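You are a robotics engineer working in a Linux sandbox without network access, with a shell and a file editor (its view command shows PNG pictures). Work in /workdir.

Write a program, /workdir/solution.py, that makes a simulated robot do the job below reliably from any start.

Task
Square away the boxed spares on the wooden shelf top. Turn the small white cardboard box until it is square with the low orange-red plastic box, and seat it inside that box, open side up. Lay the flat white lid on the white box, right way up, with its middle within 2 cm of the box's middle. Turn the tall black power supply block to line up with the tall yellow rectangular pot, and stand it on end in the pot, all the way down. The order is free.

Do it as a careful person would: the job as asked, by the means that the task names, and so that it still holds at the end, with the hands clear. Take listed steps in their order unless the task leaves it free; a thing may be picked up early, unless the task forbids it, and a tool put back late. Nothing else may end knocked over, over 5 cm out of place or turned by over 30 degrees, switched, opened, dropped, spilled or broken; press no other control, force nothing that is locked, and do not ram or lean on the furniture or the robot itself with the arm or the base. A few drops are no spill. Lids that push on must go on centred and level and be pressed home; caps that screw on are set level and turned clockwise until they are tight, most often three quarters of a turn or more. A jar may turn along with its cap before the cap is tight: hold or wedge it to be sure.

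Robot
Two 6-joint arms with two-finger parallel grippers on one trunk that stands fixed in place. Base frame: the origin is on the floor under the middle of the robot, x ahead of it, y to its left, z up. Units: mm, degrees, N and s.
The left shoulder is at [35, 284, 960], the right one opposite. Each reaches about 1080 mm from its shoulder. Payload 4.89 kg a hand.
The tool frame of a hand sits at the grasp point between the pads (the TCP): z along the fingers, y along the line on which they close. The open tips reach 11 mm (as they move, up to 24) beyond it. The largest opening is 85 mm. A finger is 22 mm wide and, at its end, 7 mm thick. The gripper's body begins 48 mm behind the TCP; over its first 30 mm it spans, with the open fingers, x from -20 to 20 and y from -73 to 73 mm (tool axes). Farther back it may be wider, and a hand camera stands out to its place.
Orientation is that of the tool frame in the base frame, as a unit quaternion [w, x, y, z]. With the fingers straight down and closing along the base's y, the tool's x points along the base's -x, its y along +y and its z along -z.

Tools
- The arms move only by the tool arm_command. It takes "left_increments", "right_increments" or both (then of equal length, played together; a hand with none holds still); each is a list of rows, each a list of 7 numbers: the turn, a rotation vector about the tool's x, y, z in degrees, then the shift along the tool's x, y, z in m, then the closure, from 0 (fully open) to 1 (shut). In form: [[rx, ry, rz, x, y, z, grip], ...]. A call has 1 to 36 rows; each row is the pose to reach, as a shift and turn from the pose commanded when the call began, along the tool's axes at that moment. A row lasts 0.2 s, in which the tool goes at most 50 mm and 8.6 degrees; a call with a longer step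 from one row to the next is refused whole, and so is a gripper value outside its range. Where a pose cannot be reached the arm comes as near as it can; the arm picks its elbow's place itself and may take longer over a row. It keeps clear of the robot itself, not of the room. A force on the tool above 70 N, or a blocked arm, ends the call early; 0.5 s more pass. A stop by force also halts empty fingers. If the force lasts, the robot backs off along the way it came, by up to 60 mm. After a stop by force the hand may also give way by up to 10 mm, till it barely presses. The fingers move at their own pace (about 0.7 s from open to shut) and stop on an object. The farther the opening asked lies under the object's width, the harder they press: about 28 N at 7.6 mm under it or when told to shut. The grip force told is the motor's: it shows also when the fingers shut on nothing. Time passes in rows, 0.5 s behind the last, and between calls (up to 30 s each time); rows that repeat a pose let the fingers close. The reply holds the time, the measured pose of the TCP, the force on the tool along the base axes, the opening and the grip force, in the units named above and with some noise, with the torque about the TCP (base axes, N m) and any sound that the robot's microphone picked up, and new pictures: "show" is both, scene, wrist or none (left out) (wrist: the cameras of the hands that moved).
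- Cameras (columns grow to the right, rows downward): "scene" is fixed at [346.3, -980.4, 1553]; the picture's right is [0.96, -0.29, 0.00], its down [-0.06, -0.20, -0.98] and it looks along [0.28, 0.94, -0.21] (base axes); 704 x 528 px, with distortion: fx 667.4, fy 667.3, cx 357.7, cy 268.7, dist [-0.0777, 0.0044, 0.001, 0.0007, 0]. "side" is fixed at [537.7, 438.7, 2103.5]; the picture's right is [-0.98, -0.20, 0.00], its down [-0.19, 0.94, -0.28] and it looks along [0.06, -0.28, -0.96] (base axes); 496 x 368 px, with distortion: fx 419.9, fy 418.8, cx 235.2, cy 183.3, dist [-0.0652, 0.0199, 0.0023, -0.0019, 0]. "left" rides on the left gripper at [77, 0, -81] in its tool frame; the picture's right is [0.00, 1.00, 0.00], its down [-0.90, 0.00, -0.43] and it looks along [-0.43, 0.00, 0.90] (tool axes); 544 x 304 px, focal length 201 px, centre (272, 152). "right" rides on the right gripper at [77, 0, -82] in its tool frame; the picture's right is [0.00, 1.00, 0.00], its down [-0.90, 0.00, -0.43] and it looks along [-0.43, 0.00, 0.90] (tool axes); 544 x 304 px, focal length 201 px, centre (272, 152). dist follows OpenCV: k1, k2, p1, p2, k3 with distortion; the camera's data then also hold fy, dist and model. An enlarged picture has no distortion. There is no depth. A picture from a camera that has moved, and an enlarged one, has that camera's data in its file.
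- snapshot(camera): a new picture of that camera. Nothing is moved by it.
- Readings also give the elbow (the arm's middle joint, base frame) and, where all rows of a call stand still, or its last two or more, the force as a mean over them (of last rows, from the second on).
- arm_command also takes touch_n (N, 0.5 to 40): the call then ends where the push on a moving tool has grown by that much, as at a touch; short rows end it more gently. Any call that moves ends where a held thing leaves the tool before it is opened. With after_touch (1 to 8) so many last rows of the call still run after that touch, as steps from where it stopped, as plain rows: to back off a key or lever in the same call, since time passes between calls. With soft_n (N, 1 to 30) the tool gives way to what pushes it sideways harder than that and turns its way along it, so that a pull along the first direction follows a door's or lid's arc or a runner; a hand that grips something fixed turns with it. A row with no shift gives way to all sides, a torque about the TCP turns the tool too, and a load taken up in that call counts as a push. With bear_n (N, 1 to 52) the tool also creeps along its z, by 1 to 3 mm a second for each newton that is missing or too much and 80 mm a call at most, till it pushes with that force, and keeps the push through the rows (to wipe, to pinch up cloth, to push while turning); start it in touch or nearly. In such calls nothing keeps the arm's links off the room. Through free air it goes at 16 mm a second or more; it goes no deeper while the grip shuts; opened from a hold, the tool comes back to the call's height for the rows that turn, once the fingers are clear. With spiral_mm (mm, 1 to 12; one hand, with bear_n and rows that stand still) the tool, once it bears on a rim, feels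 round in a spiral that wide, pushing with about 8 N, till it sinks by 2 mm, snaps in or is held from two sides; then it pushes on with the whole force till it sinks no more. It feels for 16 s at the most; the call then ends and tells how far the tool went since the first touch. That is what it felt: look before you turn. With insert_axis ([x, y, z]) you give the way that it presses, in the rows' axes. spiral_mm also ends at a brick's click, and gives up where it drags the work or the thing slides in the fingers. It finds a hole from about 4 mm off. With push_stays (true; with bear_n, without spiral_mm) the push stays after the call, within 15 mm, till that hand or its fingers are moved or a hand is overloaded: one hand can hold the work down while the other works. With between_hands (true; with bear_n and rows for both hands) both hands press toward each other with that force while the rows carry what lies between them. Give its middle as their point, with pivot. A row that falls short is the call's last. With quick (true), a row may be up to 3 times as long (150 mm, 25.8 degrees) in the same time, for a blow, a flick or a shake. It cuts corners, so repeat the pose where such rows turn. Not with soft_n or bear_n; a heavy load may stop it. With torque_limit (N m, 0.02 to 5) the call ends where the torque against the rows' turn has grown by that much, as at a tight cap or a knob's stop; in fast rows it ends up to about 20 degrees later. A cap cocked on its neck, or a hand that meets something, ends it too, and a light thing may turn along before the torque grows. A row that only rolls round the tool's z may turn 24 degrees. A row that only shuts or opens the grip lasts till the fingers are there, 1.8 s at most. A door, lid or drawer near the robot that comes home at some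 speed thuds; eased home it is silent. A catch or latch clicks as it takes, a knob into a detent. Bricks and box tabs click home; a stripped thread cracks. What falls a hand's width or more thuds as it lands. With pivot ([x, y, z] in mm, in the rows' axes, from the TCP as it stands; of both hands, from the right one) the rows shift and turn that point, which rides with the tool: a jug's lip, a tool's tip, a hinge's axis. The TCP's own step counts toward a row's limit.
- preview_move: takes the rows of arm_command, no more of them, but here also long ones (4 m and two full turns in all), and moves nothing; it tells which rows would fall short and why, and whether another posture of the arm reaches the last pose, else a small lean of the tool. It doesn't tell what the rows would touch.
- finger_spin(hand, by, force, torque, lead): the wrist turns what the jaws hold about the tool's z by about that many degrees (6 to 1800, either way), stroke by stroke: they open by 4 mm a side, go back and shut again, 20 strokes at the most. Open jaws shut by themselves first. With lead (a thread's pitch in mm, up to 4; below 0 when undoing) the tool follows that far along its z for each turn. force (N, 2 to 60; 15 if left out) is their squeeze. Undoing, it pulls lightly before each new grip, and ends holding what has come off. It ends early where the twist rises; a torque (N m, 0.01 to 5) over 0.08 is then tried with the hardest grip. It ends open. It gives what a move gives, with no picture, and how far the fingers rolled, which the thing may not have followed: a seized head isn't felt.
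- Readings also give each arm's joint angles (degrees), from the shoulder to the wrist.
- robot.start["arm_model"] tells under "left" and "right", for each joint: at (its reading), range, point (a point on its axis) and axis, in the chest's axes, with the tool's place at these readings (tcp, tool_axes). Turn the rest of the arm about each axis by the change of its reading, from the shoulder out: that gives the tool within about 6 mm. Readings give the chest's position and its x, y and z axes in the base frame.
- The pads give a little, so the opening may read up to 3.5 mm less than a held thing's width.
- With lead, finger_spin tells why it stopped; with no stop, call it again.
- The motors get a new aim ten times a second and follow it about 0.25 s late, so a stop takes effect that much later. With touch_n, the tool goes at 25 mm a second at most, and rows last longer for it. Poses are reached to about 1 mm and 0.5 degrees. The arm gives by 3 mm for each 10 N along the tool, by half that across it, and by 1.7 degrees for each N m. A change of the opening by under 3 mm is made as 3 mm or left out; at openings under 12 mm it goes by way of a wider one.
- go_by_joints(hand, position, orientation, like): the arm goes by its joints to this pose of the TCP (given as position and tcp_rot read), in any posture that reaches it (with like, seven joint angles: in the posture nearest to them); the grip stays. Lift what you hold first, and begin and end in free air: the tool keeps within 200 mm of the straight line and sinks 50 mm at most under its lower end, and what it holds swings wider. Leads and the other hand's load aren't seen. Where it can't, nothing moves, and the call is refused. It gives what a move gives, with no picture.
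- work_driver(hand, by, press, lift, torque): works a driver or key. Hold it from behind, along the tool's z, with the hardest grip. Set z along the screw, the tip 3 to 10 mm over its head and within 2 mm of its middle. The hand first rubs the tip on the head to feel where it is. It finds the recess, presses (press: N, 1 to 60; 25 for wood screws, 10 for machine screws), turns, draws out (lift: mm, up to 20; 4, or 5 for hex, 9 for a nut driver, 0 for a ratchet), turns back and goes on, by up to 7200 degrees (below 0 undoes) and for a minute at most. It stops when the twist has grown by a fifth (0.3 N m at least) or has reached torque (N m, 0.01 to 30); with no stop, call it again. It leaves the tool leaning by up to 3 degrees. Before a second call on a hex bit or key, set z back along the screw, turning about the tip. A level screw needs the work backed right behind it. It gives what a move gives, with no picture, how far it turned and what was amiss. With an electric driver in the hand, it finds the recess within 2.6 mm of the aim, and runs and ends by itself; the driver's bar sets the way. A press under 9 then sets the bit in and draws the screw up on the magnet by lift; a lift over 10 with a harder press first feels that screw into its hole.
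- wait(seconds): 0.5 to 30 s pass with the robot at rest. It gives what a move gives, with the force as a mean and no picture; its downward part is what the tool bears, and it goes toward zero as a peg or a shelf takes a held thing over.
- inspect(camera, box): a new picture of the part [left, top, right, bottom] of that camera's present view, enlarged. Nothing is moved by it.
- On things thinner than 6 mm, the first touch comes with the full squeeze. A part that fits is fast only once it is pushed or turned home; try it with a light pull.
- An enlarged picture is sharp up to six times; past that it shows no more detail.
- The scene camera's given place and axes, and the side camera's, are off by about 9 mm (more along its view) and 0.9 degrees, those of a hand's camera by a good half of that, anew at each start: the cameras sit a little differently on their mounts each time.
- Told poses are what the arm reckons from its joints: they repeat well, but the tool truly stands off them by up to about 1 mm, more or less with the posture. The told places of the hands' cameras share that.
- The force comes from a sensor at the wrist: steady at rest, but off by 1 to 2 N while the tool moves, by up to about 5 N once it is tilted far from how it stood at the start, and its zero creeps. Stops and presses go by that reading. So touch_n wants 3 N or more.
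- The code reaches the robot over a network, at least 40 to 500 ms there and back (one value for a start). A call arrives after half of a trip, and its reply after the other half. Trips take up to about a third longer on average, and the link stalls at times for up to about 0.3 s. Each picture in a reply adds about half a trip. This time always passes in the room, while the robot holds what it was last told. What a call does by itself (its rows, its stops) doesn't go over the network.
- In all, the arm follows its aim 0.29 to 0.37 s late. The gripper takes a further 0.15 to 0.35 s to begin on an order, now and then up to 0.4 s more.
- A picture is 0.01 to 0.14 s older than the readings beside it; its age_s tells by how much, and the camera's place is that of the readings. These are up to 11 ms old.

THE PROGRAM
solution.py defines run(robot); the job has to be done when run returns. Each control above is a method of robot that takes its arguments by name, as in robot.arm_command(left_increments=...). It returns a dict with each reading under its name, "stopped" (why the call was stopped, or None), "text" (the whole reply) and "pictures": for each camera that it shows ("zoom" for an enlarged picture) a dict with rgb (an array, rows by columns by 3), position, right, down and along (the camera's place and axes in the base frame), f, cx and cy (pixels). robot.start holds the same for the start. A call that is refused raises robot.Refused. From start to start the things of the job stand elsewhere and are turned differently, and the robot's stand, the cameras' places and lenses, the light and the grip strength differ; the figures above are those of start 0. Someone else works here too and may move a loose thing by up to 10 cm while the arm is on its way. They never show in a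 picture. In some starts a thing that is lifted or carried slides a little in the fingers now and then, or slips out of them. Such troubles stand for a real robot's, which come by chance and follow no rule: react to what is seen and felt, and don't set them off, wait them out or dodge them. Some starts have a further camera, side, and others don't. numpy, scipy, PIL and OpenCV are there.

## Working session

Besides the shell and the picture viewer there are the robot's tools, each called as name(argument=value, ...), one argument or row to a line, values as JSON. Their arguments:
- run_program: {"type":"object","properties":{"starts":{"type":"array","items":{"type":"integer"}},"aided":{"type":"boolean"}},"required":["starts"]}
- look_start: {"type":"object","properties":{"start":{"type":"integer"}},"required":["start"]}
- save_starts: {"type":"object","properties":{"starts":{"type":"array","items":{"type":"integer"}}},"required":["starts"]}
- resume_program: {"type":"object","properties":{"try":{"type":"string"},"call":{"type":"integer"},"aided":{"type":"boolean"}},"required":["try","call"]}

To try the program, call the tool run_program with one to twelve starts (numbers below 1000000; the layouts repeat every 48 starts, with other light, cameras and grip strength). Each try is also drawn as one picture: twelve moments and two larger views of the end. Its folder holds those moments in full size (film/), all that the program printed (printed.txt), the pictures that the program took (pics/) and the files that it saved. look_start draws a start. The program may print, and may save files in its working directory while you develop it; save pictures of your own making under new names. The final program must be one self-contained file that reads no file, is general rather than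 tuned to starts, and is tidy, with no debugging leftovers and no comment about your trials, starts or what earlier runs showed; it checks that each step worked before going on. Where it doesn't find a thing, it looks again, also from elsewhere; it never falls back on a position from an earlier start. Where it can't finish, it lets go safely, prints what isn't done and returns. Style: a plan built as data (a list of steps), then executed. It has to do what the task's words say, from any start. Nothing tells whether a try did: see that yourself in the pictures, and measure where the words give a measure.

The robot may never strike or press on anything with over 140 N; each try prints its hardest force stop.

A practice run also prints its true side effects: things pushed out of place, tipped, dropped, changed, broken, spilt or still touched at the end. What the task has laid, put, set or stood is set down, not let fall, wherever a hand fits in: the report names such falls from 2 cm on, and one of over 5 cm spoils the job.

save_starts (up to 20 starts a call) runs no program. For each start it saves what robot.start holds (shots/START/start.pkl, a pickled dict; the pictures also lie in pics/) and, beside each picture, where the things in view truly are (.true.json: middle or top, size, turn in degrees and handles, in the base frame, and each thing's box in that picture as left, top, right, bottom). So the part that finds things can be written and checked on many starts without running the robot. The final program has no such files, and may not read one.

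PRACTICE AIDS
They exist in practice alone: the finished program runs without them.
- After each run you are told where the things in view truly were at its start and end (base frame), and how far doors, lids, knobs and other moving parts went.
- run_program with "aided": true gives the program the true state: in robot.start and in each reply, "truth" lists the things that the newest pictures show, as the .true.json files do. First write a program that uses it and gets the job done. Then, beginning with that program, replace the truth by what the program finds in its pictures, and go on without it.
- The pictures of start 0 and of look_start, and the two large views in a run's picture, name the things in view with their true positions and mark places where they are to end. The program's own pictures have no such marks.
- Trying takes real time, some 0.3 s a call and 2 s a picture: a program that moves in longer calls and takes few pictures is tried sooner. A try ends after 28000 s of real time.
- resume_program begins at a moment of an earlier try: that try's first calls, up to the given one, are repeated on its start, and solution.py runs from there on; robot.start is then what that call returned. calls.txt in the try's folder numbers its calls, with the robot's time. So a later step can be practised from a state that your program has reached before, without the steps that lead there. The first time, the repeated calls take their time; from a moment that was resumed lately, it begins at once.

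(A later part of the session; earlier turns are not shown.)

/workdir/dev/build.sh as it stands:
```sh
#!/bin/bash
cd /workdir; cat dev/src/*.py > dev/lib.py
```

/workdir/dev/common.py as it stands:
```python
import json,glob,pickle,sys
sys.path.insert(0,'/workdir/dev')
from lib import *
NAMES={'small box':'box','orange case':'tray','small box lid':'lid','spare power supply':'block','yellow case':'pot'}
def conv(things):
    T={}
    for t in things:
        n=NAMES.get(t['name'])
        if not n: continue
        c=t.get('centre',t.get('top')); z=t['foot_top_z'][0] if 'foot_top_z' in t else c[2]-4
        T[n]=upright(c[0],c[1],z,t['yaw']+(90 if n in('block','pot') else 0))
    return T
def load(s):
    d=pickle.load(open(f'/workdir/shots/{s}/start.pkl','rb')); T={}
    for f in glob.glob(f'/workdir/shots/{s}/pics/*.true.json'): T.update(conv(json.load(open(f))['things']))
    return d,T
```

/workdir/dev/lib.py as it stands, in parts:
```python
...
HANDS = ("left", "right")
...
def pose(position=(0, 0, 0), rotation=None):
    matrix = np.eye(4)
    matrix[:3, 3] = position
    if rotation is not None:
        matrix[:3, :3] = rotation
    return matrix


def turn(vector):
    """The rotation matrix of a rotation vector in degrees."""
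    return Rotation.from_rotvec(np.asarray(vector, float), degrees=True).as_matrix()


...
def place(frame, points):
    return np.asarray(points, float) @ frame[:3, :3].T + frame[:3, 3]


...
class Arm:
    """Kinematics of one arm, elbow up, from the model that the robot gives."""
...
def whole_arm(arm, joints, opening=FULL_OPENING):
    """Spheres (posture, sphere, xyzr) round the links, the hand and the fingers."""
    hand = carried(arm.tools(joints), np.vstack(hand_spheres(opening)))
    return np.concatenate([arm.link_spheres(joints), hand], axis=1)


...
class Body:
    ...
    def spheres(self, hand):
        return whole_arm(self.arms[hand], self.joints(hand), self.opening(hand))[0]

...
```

run_program(
  starts=[0,2,3,5,8,9,11,14,21,28,30,31],
  aided=true,
)

```text
start 0: the program ran to its end; ended at 32 s after 22 calls; force stops 0; side effects: none; picture: runs/005_start0/film.png
truly, at the start (base frame, mm): small box middle [670.0, 294.0, 1142.0], turned -82.0 degrees; orange case top [737.0, 154.0, 1104.0], turned 50.0 degrees; small box lid middle [665.0, 497.0, 1105.0], turned 15.0 degrees; spare power supply middle [756.0, -70.0, 1197.0], turned -130.0 degrees
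truly, at the end (base frame, mm): small box middle [670.0, 294.0, 1142.0], turned -82.0 degrees; orange case top [737.0, 154.0, 1104.0], turned 50.0 degrees; small box lid middle [665.0, 497.0, 1105.0], turned 15.0 degrees; spare power supply middle [756.0, -70.0, 1197.0], turned -130.0 degrees

start 2: the program ran to its end; ended at 38 s after 23 calls; force stops 0; side effects: none; picture: runs/005_start2/film.png
truly, at the start (base frame, mm): small box middle [689.0, 263.0, 1142.0], turned -39.0 degrees; orange case top [670.0, 38.0, 1104.0], turned 58.0 degrees; small box lid middle [666.0, 425.0, 1105.0], turned 15.0 degrees; spare power supply middle [769.0, -188.0, 1197.0], turned -156.0 degrees; yellow case top [849.0, -86.0, 1104.0], turned -71.0 degrees; plastic box middle [670.0, 38.0, 1127.0], turned 58.0 degrees
truly, at the end (base frame, mm): small box middle [689.0, 263.0, 1142.0], turned -39.0 degrees; orange case top [670.0, 38.0, 1104.0], turned 58.0 degrees; small box lid middle [666.0, 425.0, 1105.0], turned 15.0 degrees; spare power supply middle [769.0, -188.0, 1197.0], turned -156.0 degrees; yellow case top [849.0, -86.0, 1104.0], turned -71.0 degrees

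start 3: the program ran to its end; ended at 31 s after 25 calls; force stops 0; side effects: none; picture: runs/005_start3/film.png
truly, at the start (base frame, mm): small box middle [624.0, 118.0, 1142.0], turned 46.0 degrees; orange case top [734.0, 66.0, 1104.0], turned -41.0 degrees; small box lid middle [562.0, 357.0, 1105.0], turned 15.0 degrees; spare power supply middle [784.0, -70.0, 1197.0], turned -114.0 degrees; yellow case top [910.0, -3.0, 1104.0], turned -45.0 degrees
truly, at the end (base frame, mm): small box middle [624.0, 118.0, 1142.0], turned 46.0 degrees; orange case top [734.0, 66.0, 1104.0], turned -41.0 degrees; small box lid middle [562.0, 357.0, 1105.0], turned 15.0 degrees; spare power supply middle [784.0, -70.0, 1197.0], turned -114.0 degrees; yellow case top [910.0, -3.0, 1104.0], turned -45.0 degrees

start 5: the program ran to its end; ended at 32 s after 24 calls; force stops 0; side effects: none; picture: runs/005_start5/film.png
truly, at the start (base frame, mm): small box middle [595.0, 198.0, 1142.0], turned -55.0 degrees; orange case top [758.0, 77.0, 1104.0], turned -122.0 degrees; small box lid middle [605.0, 358.0, 1105.0], turned 15.0 degrees; spare power supply middle [829.0, -121.0, 1197.0], turned -55.0 degrees; yellow case top [910.0, -3.0, 1104.0], turned -45.0 degrees
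truly, at the end (base frame, mm): small box middle [595.0, 198.0, 1142.0], turned -55.0 degrees; orange case top [758.0, 77.0, 1104.0], turned -122.0 degrees; small box lid middle [605.0, 358.0, 1105.0], turned 15.0 degrees; spare power supply middle [829.0, -121.0, 1197.0], turned -55.0 degrees; yellow case top [910.0, -3.0, 1104.0], turned -45.0 degrees

start 8: the program ran to its end; ended at 34 s after 23 calls; force stops 0; side effects: none; picture: runs/005_start8/film.png
truly, at the start (base frame, mm): small box middle [625.0, 157.0, 1142.0], turned 97.0 degrees; orange case top [718.0, 13.0, 1104.0], turned 50.0 degrees; small box lid middle [634.0, 357.0, 1105.0], turned 15.0 degrees; spare power supply middle [882.0, -184.0, 1197.0], turned 12.0 degrees; yellow case top [945.0, -38.0, 1104.0], turned -45.0 degrees; plastic box middle [718.0, 13.0, 1127.0], turned 50.0 degrees
truly, at the end (base frame, mm): small box middle [625.0, 157.0, 1142.0], turned 97.0 degrees; orange case top [718.0, 13.0, 1104.0], turned 50.0 degrees; small box lid middle [634.0, 357.0, 1105.0], turned 15.0 degrees; spare power supply middle [882.0, -184.0, 1197.0], turned 12.0 degrees; yellow case top [945.0, -38.0, 1104.0], turned -45.0 degrees

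start 9: the program ran to its end; ended at 34 s after 25 calls; force stops 0; side effects: none; picture: runs/005_start9/film.png
truly, at the start (base frame, mm): small box middle [786.0, 146.0, 1142.0], turned 137.0 degrees; orange case top [684.0, -21.0, 1104.0], turned -8.0 degrees; small box lid middle [643.0, 332.0, 1105.0], turned 15.0 degrees; spare power supply middle [788.0, -131.0, 1197.0], turned 144.0 degrees; yellow case top [910.0, -3.0, 1104.0], turned -45.0 degrees; plastic box middle [684.0, -21.0, 1127.0], turned -8.0 degrees
truly, at the end (base frame, mm): small box middle [786.0, 146.0, 1142.0], turned 137.0 degrees; orange case top [684.0, -21.0, 1104.0], turned -8.0 degrees; small box lid middle [643.0, 332.0, 1105.0], turned 15.0 degrees; spare power supply middle [788.0, -131.0, 1197.0], turned 144.0 degrees; yellow case top [910.0, -3.0, 1104.0], turned -45.0 degrees

start 11: the program ran to its end; ended at 39 s after 24 calls; force stops 0; side effects: none; picture: runs/005_start11/film.png
truly, at the start (base frame, mm): small box middle [448.0, -399.0, 1142.0], turned 111.0 degrees; orange case top [426.0, -567.0, 1104.0], turned 33.0 degrees; small box lid middle [605.0, -211.0, 1105.0], turned -30.0 degrees; spare power supply middle [465.0, -692.0, 1197.0], turned 90.0 degrees; plastic box middle [426.0, -567.0, 1127.0], turned 33.0 degrees
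truly, at the end (base frame, mm): small box middle [448.0, -399.0, 1142.0], turned 111.0 degrees; orange case top [426.0, -567.0, 1104.0], turned 33.0 degrees; small box lid middle [605.0, -211.0, 1105.0], turned -30.0 degrees; spare power supply middle [465.0, -692.0, 1197.0], turned 90.0 degrees; plastic box middle [426.0, -567.0, 1127.0], turned 33.0 degrees; storage pot middle [591.0, -695.0, 1165.0], turned -90.0 degrees

start 14: the program ran to its end; ended at 34 s after 24 calls; force stops 0; side effects: none; picture: runs/005_start14/film.png
truly, at the start (base frame, mm): small box middle [645.0, 187.0, 1142.0], turned 30.0 degrees; orange case top [774.0, 133.0, 1104.0], turned 129.0 degrees; small box lid middle [637.0, 448.0, 1105.0], turned 15.0 degrees; spare power supply middle [734.0, -7.0, 1197.0], turned -160.0 degrees; yellow case top [929.0, -2.0, 1104.0], turned 42.0 degrees
truly, at the end (base frame, mm): small box middle [645.0, 187.0, 1142.0], turned 30.0 degrees; orange case top [774.0, 133.0, 1104.0], turned 129.0 degrees; small box lid middle [637.0, 448.0, 1105.0], turned 15.0 degrees; spare power supply middle [734.0, -7.0, 1197.0], turned -160.0 degrees; yellow case top [929.0, -2.0, 1104.0], turned 42.0 degrees

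start 21: the program ran to its end; ended at 31 s after 25 calls; force stops 0; side effects: none; picture: runs/005_start21/film.png
truly, at the start (base frame, mm): small box middle [536.0, 147.0, 1142.0], turned -56.0 degrees; orange case top [646.0, 49.0, 1104.0], turned -138.0 degrees; small box lid middle [598.0, 317.0, 1105.0], turned 15.0 degrees; spare power supply middle [718.0, -122.0, 1197.0], turned -17.0 degrees; yellow case top [845.0, -25.0, 1104.0], turned 47.0 degrees; plastic box middle [646.0, 49.0, 1127.0], turned -138.0 degrees
truly, at the end (base frame, mm): small box middle [536.0, 147.0, 1142.0], turned -56.0 degrees; orange case top [646.0, 49.0, 1104.0], turned -138.0 degrees; small box lid middle [598.0, 317.0, 1105.0], turned 15.0 degrees; spare power supply middle [718.0, -122.0, 1197.0], turned -17.0 degrees; yellow case top [845.0, -25.0, 1104.0], turned 47.0 degrees

start 28: the program ran to its end; ended at 37 s after 25 calls; force stops 0; side effects: none; picture: runs/005_start28/film.png
truly, at the start (base frame, mm): small box middle [748.0, 118.0, 1142.0], turned -105.0 degrees; orange case top [814.0, -111.0, 1104.0], turned -125.0 degrees; small box lid middle [689.0, 266.0, 1105.0], turned 15.0 degrees; spare power supply middle [869.0, -278.0, 1197.0], turned 120.0 degrees; yellow case top [970.0, -184.0, 1104.0], turned 144.0 degrees
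truly, at the end (base frame, mm): small box middle [748.0, 118.0, 1142.0], turned -105.0 degrees; orange case top [814.0, -111.0, 1104.0], turned -125.0 degrees; small box lid middle [689.0, 266.0, 1105.0], turned 15.0 degrees; spare power supply middle [869.0, -278.0, 1197.0], turned 120.0 degrees; yellow case top [970.0, -184.0, 1104.0], turned 144.0 degrees

start 30: the program ran to its end; ended at 35 s after 26 calls; force stops 0; side effects: none; picture: runs/005_start30/film.png
truly, at the start (base frame, mm): small box middle [791.0, 89.0, 1142.0], turned -25.0 degrees; orange case top [800.0, -46.0, 1104.0], turned 9.0 degrees; small box lid middle [820.0, 229.0, 1105.0], turned -30.0 degrees; spare power supply middle [659.0, -39.0, 1197.0], turned -170.0 degrees; yellow case top [746.0, -228.0, 1104.0], turned 132.0 degrees
truly, at the end (base frame, mm): small box middle [791.0, 89.0, 1142.0], turned -25.0 degrees; orange case top [800.0, -46.0, 1104.0], turned 9.0 degrees; small box lid middle [820.0, 229.0, 1105.0], turned -30.0 degrees; spare power supply middle [659.0, -39.0, 1197.0], turned -170.0 degrees; yellow case top [746.0, -228.0, 1104.0], turned 132.0 degrees

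start 31: the program ran to its end; ended at 35 s after 23 calls; force stops 0; side effects: none; picture: runs/005_start31/film.png
truly, at the start (base frame, mm): small box middle [531.0, -339.0, 1142.0], turned 58.0 degrees; orange case top [505.0, -505.0, 1104.0], turned -87.0 degrees; small box lid middle [739.0, -210.0, 1105.0], turned -30.0 degrees; spare power supply middle [372.0, -730.0, 1197.0], turned -106.0 degrees; yellow case top [540.0, -702.0, 1104.0], turned 81.0 degrees; plastic box middle [505.0, -505.0, 1127.0], turned -87.0 degrees
truly, at the end (base frame, mm): small box middle [531.0, -339.0, 1142.0], turned 58.0 degrees; orange case top [505.0, -505.0, 1104.0], turned -87.0 degrees; small box lid middle [739.0, -210.0, 1105.0], turned -30.0 degrees; spare power supply middle [372.0, -730.0, 1197.0], turned -106.0 degrees; yellow case top [540.0, -702.0, 1104.0], turned 81.0 degrees; plastic box middle [505.0, -505.0, 1127.0], turned -87.0 degrees; storage pot middle [540.0, -702.0, 1165.0], turned 81.0 degrees
```

```bash
cd /workdir; cat > dev/surv.py <<'E'
from common import *
import os,re
def surveys():
    out={}
    for f in sorted(glob.glob('/workdir/runs/*/survey.pkl')):
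        if '/004_' in f: continue
        out[int(re.search(r'start(\d+)',f).group(1))]=f
    return out
def loadsurvey(s): return pickle.load(open(surveys()[s],'rb'))
def tile(ims,n,out,scale=1):
    h=max(i.shape[0] for i in ims);w=max(i.shape[1] for i in ims)
    ims=[np.pad(i,((0,h-i.shape[0]),(0,w-i.shape[1]),(0,0))) for i in ims]
    while len(ims)%n: ims.append(ims[0]*0)
    M=np.vstack([np.hstack(ims[i:i+n]) for i in range(0,len(ims),n)])
    if scale!=1: M=cv2.resize(M,None,fx=scale,fy=scale,interpolation=cv2.INTER_AREA)
    cv2.imwrite(out,M[...,::-1])
E
cd dev; python3 - <<'E'
from surv import *
ims=[]
for s in (8,9,28):
    d=loadsurvey(s); ims+=[v['picture']['rgb'] for v in d['views'][4:]]
tile(ims,3,'t.png')
ims=[]
for s in (8,9,21):
    d=loadsurvey(s); ims+=[v['picture']['rgb'] for v in d['zooms'] if v['thing'] in('lid','box')]
tile(ims[:9],3,'t2.png')
E
```

```text
(no output)
```

View /workdir/dev/t.png

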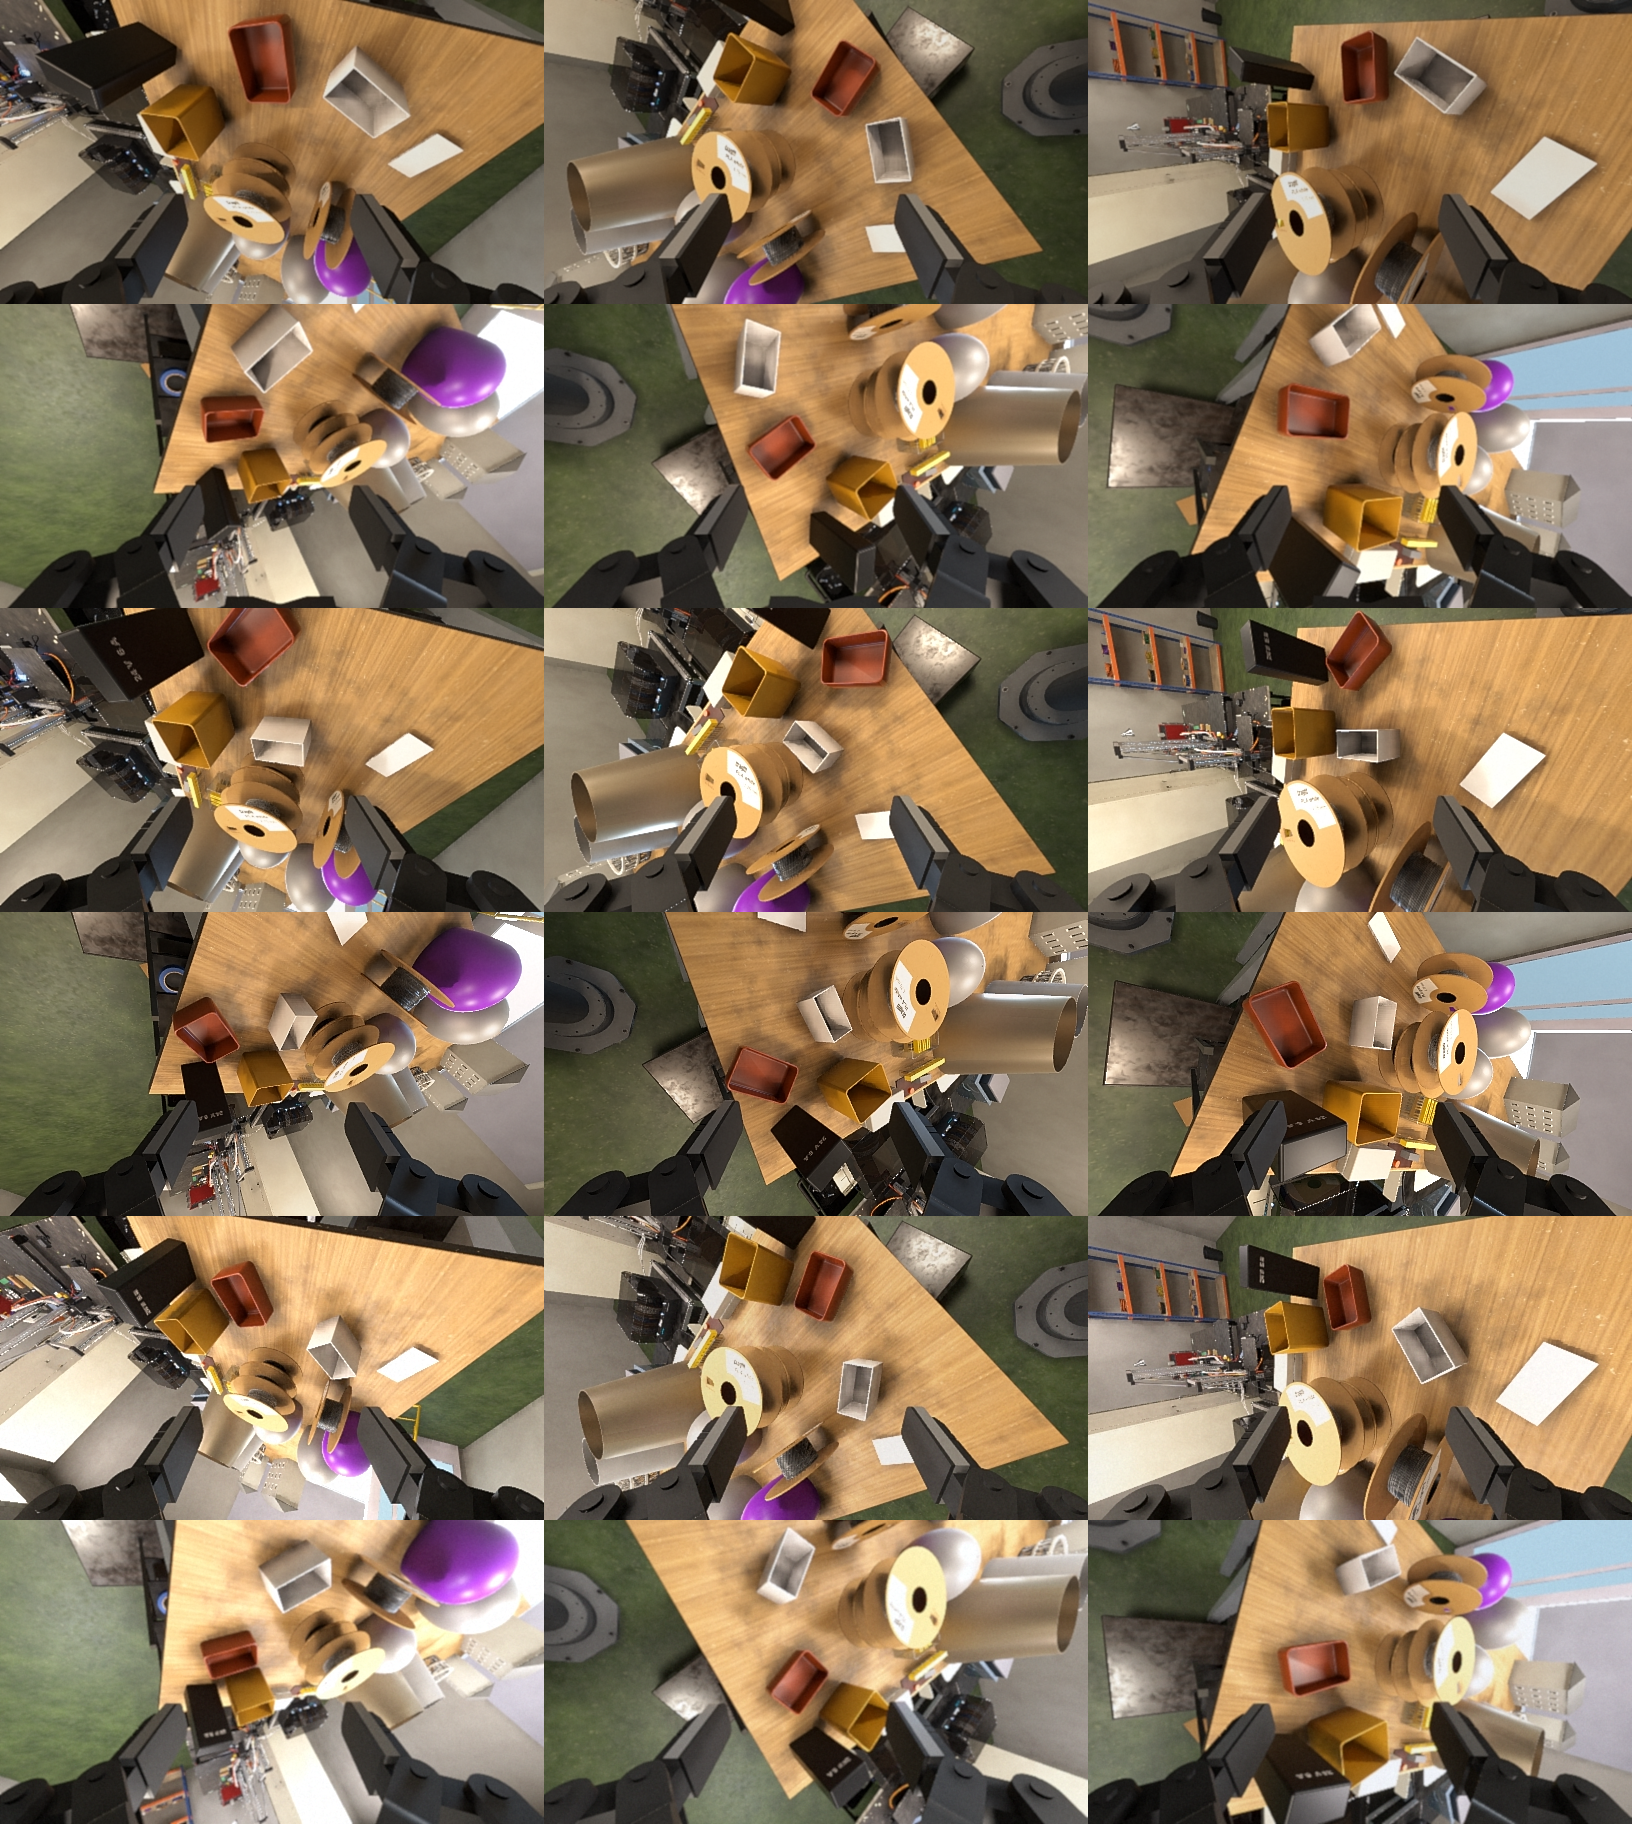

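View /workdir/dev/t2.png

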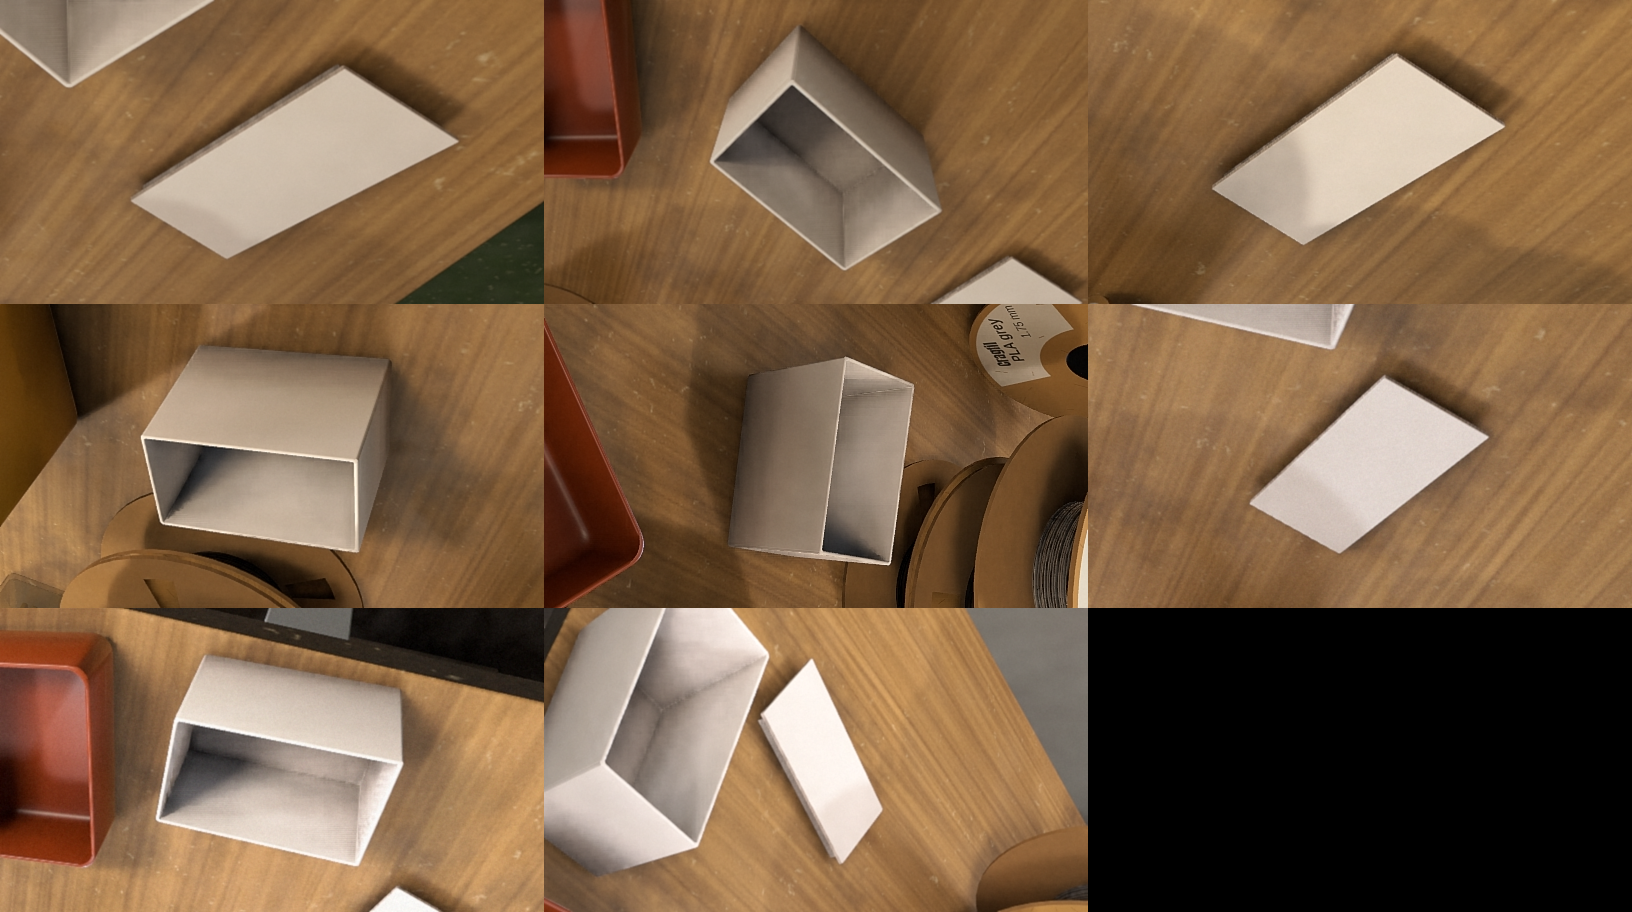

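```bash
cd /workdir/dev; cat > src/50_view.py <<'E'
# ---------------------------------------------------------------- pictures

CAMERAS = ("left", "right", "scene", "side")


def soft(value, low, high):
    return np.clip((value - low) / (high - low), 0, 1)


def colour_shares(rgb):
    """For each colour of the job, how well each pixel matches it (0 to 1)."""
    red, green, blue = np.moveaxis(rgb + 3, -1, 0)
    bright, warmth, paleness = np.maximum(red, green), green / red, blue / red
    return {
        "red": soft(warmth, 0.56, 0.46) * soft(paleness, 0.55, 0.42) * soft(red, 18, 35),
        "yellow": soft(blue / green, 0.47, 0.33) * soft(warmth, 0.42, 0.52) * soft(warmth, 0.98, 0.88),
        "white": soft(paleness, 0.52, 0.68) * soft(bright, 45, 80) * soft(warmth, 1.2, 1.08)
        * soft(warmth, 0.66, 0.76) * soft(blue / green, 0.68, 0.78),
        "black": soft(bright, 85, 45) * soft(green / np.maximum(red, blue), 1.2, 1.05) * soft(paleness, 0.35, 0.55),
    }


class View:
    """One picture, with the robot's spheres as they stood when it was taken."""

    def __init__(self, camera, picture, spheres):
        self.camera, self.spheres = camera, spheres
        axes = np.c_[picture["right"], picture["down"], picture["along"]]
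        self.told = pose(picture["position"], Rotation.from_matrix(axes).as_matrix())
        self.frame = self.told
        self.focal = np.array([picture["f"], picture.get("fy", picture["f"])])
        self.centre = np.array([picture["cx"], picture["cy"]]) - 0.5
        self.distortion = picture.get("dist", np.zeros(5))
        self.rgb = cv2.GaussianBlur(picture["rgb"].astype(np.float32), (0, 0), 0.7)
        self.shape = np.array(self.rgb.shape[1::-1])
        self.colours = colour_shares(self.rgb)
        self.uncovered = self._uncovered()

    def correct(self, error):
        """Apply the camera's mounting error: a shift and a turn in its own axes."""
        self.frame = self.told @ pose(error[:3], turn(error[3:]))

    def pixels(self, local):
        """Pixels of points given in the camera's axes; NaN behind or far beside it."""
        depth = np.where(local[..., 2] > 15, local[..., 2], np.nan)
        x, y = local[..., 0] / depth, local[..., 1] / depth
        if np.any(self.distortion):
            k1, k2, p1, p2, k3 = self.distortion
            square = np.where(x * x + y * y < 1.5, x * x + y * y, np.nan)
            radial = 1 + square * (k1 + square * (k2 + square * k3))
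            x, y = (x * radial + 2 * p1 * x * y + p2 * (square + 2 * x * x),
                    y * radial + 2 * p2 * x * y + p1 * (square + 2 * y * y))
        return np.stack([x, y], axis=-1) * self.focal + self.centre

    def project(self, points):
        return self.pixels((points - self.frame[:3, 3]) @ self.frame[:3, :3])

    def inside(self, pixels, border=0):
        return ((pixels >= border) & (pixels <= self.shape - 1 - border)).all(axis=-1)

    def sample(self, image, pixels):
        """The image at pixels (rows, columns, 2); zero outside it."""
        return cv2.remap(image, np.nan_to_num(pixels, nan=-99).astype(np.float32), None, cv2.INTER_LINEAR)

    def _uncovered(self):
        """1 where no part of the robot lies in the picture."""
        rows, columns = np.mgrid[0:self.shape[1]:4, 0:self.shape[0]:4]
        rays = np.dstack([(np.dstack([columns, rows]) + 1.5 - self.centre) / self.focal, np.ones(rows.shape)])
        rays /= np.linalg.norm(rays, axis=-1, keepdims=True)
        centres = (self.spheres[:, :3] - self.told[:3, 3]) @ self.told[:3, :3]
        distances, radii = np.linalg.norm(centres, axis=1), self.spheres[:, 3] + 2
        keep = distances > radii + 25
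        cosines = np.sqrt(1 - (radii[keep] / distances[keep]) ** 2)
        free = (rays @ (centres[keep] / distances[keep, None]).T < cosines).all(axis=-1)
        return cv2.resize(free.astype(np.float32), None, fx=4, fy=4)[:self.shape[1], :self.shape[0]]


E
./build.sh; cat >> surv.py <<'E'
def mkviews(d,key='views'):
    arms={h:Arm(d['start'],h) for h in HANDS}
    return [View(v['camera'],v['picture'],np.vstack([whole_arm(arms[h],v['joints'][h])[0] for h in HANDS])) for v in d[key]]
def truth(s,d):
    T=dict(d['T'])
    return T
E
cat > t_col.py <<'E'
from surv import *
ims=[]
for s,idx in ((8,(0,3,4,8)),(9,(0,3,5,9)),(28,(0,3,4,7)),(3,(0,3,4,8))):
    d=loadsurvey(s); V=mkviews(d)
    for i in idx:
        v=V[i]; c=v.colours
        m=c['red'][...,None]*[255,0,0]+c['yellow'][...,None]*[255,255,0]+c['white'][...,None]*[255,255,255]+c['black'][...,None]*[0,60,255]
        m=np.clip(m,0,255)*(0.4+0.6*v.uncovered[...,None])+(1-v.uncovered[...,None])*[0,80,0]
        ims.append(cv2.resize(m.astype(np.uint8),(int(v.shape[0]*304/v.shape[1]),304)))
tile(ims,4,'t.png',0.8)
E
python3 t_col.py
```

```text
(no output)
```

View /workdir/dev/t.png

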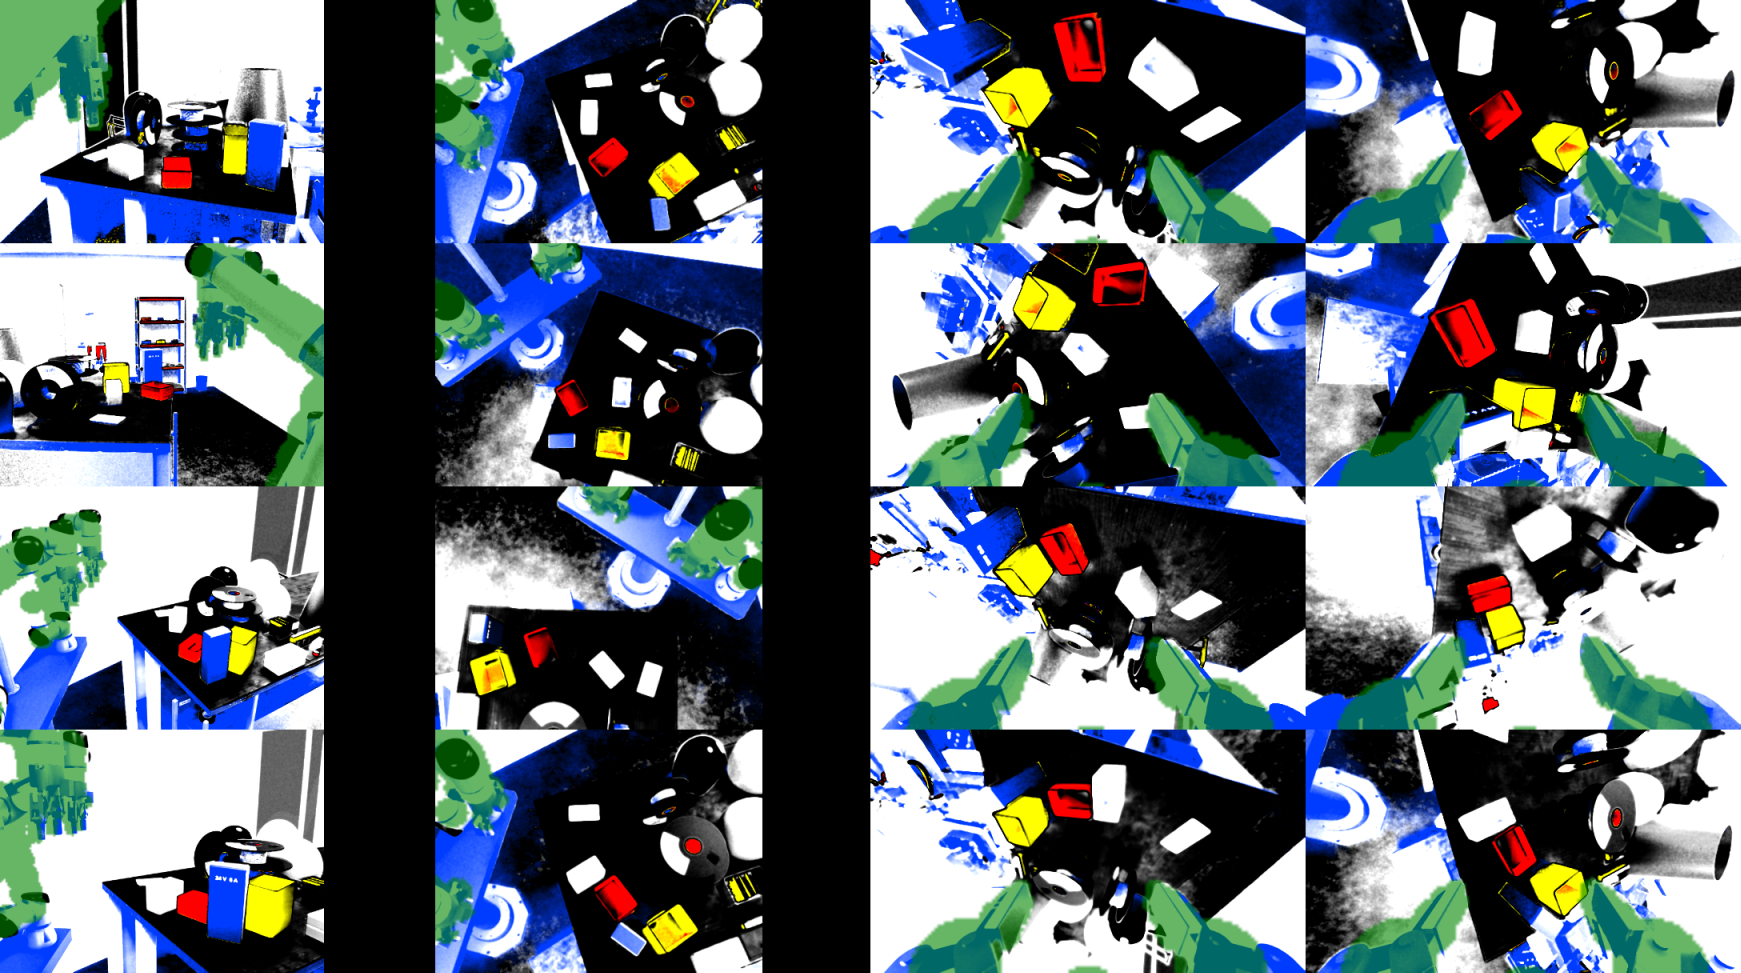

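```bash
cd /workdir/dev; cat > t_col2.py <<'E'
from surv import *
def corners(n,T):
    a,b,c=KINDS[n].size
    return place(T,[(i*a/2,j*b/2,k*c) for i in(-1,1) for j in(-1,1) for k in((0,1) if n!='lid' else (1,))])
rows=[];pts={n:[] for n in [*KINDS,'wood']}
for s in surveys():
    d=loadsurvey(s); V=mkviews(d); T=d['T']
    for v in V[4:]:
        M={}
        for n in T:
            uv=v.project(corners(n,T[n]))
            m=np.zeros(v.shape[::-1],np.uint8)
            if np.isfinite(uv).all(): cv2.fillConvexPoly(m,cv2.convexHull(uv.astype(np.int32)),1)
            M[n]=m
        k=np.ones((9,9),np.uint8); allm=cv2.dilate(np.max(list(M.values()),0),k)
        ring=(cv2.dilate(np.max([M[n] for n in('lid','box','tray')],0),np.ones((31,31),np.uint8))>0)&(allm==0)&(v.uncovered>.9)
        if ring.sum()<100: continue
        w=np.median(v.rgb[ring],0); rows.append((s,v.camera,*w))
        rng=np.random.default_rng(0)
        P=v.rgb[ring]; pts['wood'].append(np.c_[P[rng.integers(len(P),size=150)],np.tile(w,(150,1))])
        for n in T:
            o=cv2.dilate(np.max([M[x] for x in M if x!=n],0),k)
            P=v.rgb[(cv2.erode(M[n],k)>0)&(o==0)&(v.uncovered>.9)]
            if len(P)>30: pts[n].append(np.c_[P[rng.integers(len(P),size=80)],np.tile(w,(80,1))])
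for r in rows[::3]: print(r[0],r[1][0],np.round(r[2]),round(r[3]/r[2],2),round(r[4]/r[2],2),end=' | ')
print()
col=dict(tray=(255,0,0),pot=(255,255,0),block=(0,90,255),box=(255,255,255),lid=(0,255,255),wood=(0,170,0))
ims=[]
for mode in (0,1):
  im=np.zeros((600,700,3),np.uint8)
  for n in ('block','wood','tray','pot','box','lid'):
    P=np.vstack(pts[n]); c=P[:,:3]+3
    if mode: c=c/(P[:,3:]+3)*[190,135,80]
    x=c[:,1]/c[:,0]; y=c[:,2]/c[:,0]
    im[np.clip(y*450,0,599).astype(int),np.clip(x*500,0,699).astype(int)]=col[n]
    if mode: print(n,'g/r',np.percentile(x,[2,10,50,90,98]).round(2),'b/r',np.percentile(y,[2,10,50,90,98]).round(2),'r',np.percentile(c[:,0],[2,10,50,90,98]).round())
  for t in range(1,14): im[t*45,::4]=90; im[::4,t*50]=90
  ims.append(im)
tile(ims,2,'t.png')
E
python3 t_col2.py
```

```text
0 l 191.0 0.69 0.39 | 0 r 188.0 0.7 0.42 | 11 l 176.0 0.75 0.47 | 11 r 229.0 0.73 0.46 | 14 l 188.0 0.74 0.43 | 14 r 223.0 0.77 0.46 | 2 l 167.0 0.72 0.45 | 2 r 182.0 0.72 0.46 | 21 l 190.0 0.76 0.52 | 21 r 215.0 0.77 0.54 | 28 l 219.0 0.77 0.53 | 28 r 228.0 0.8 0.56 | 3 l 242.0 0.78 0.51 | 3 r 221.0 0.76 0.52 | 30 l 172.0 0.76 0.47 | 30 r 201.0 0.69 0.42 | 31 l 188.0 0.72 0.45 | 31 r 179.0 0.71 0.41 | 5 l 221.0 0.76 0.51 | 5 r 230.0 0.76 0.51 | 8 l 167.0 0.74 0.45 | 8 r 206.0 0.75 0.48 | 9 l 163.0 0.74 0.47 | 9 r 160.0 0.74 0.46 | 
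block g/r [0.54 0.59 0.7  0.88 0.91] b/r [0.24 0.3  0.43 0.75 0.8 ] r [ 21.  25.  33.  86. 152.]
wood g/r [0.65 0.67 0.71 0.74 0.86] b/r [0.33 0.37 0.42 0.47 0.64] r [ 67. 137. 190. 220. 240.]
tray g/r [0.22 0.29 0.42 0.55 0.65] b/r [0.06 0.08 0.22 0.4  0.52] r [ 42.  62. 113. 172. 199.]
pot g/r [0.44 0.51 0.59 0.64 0.69] b/r [0.03 0.05 0.12 0.18 0.27] r [ 63.  83. 132. 198. 235.]
box g/r [0.77 0.81 0.84 0.9  0.95] b/r [0.57 0.63 0.69 0.78 0.84] r [ 73. 102. 178. 252. 274.]
lid g/r [0.85 0.89 0.94 0.97 1.01] b/r [0.72 0.76 0.83 0.9  0.92] r [199. 211. 251. 285. 315.]
```

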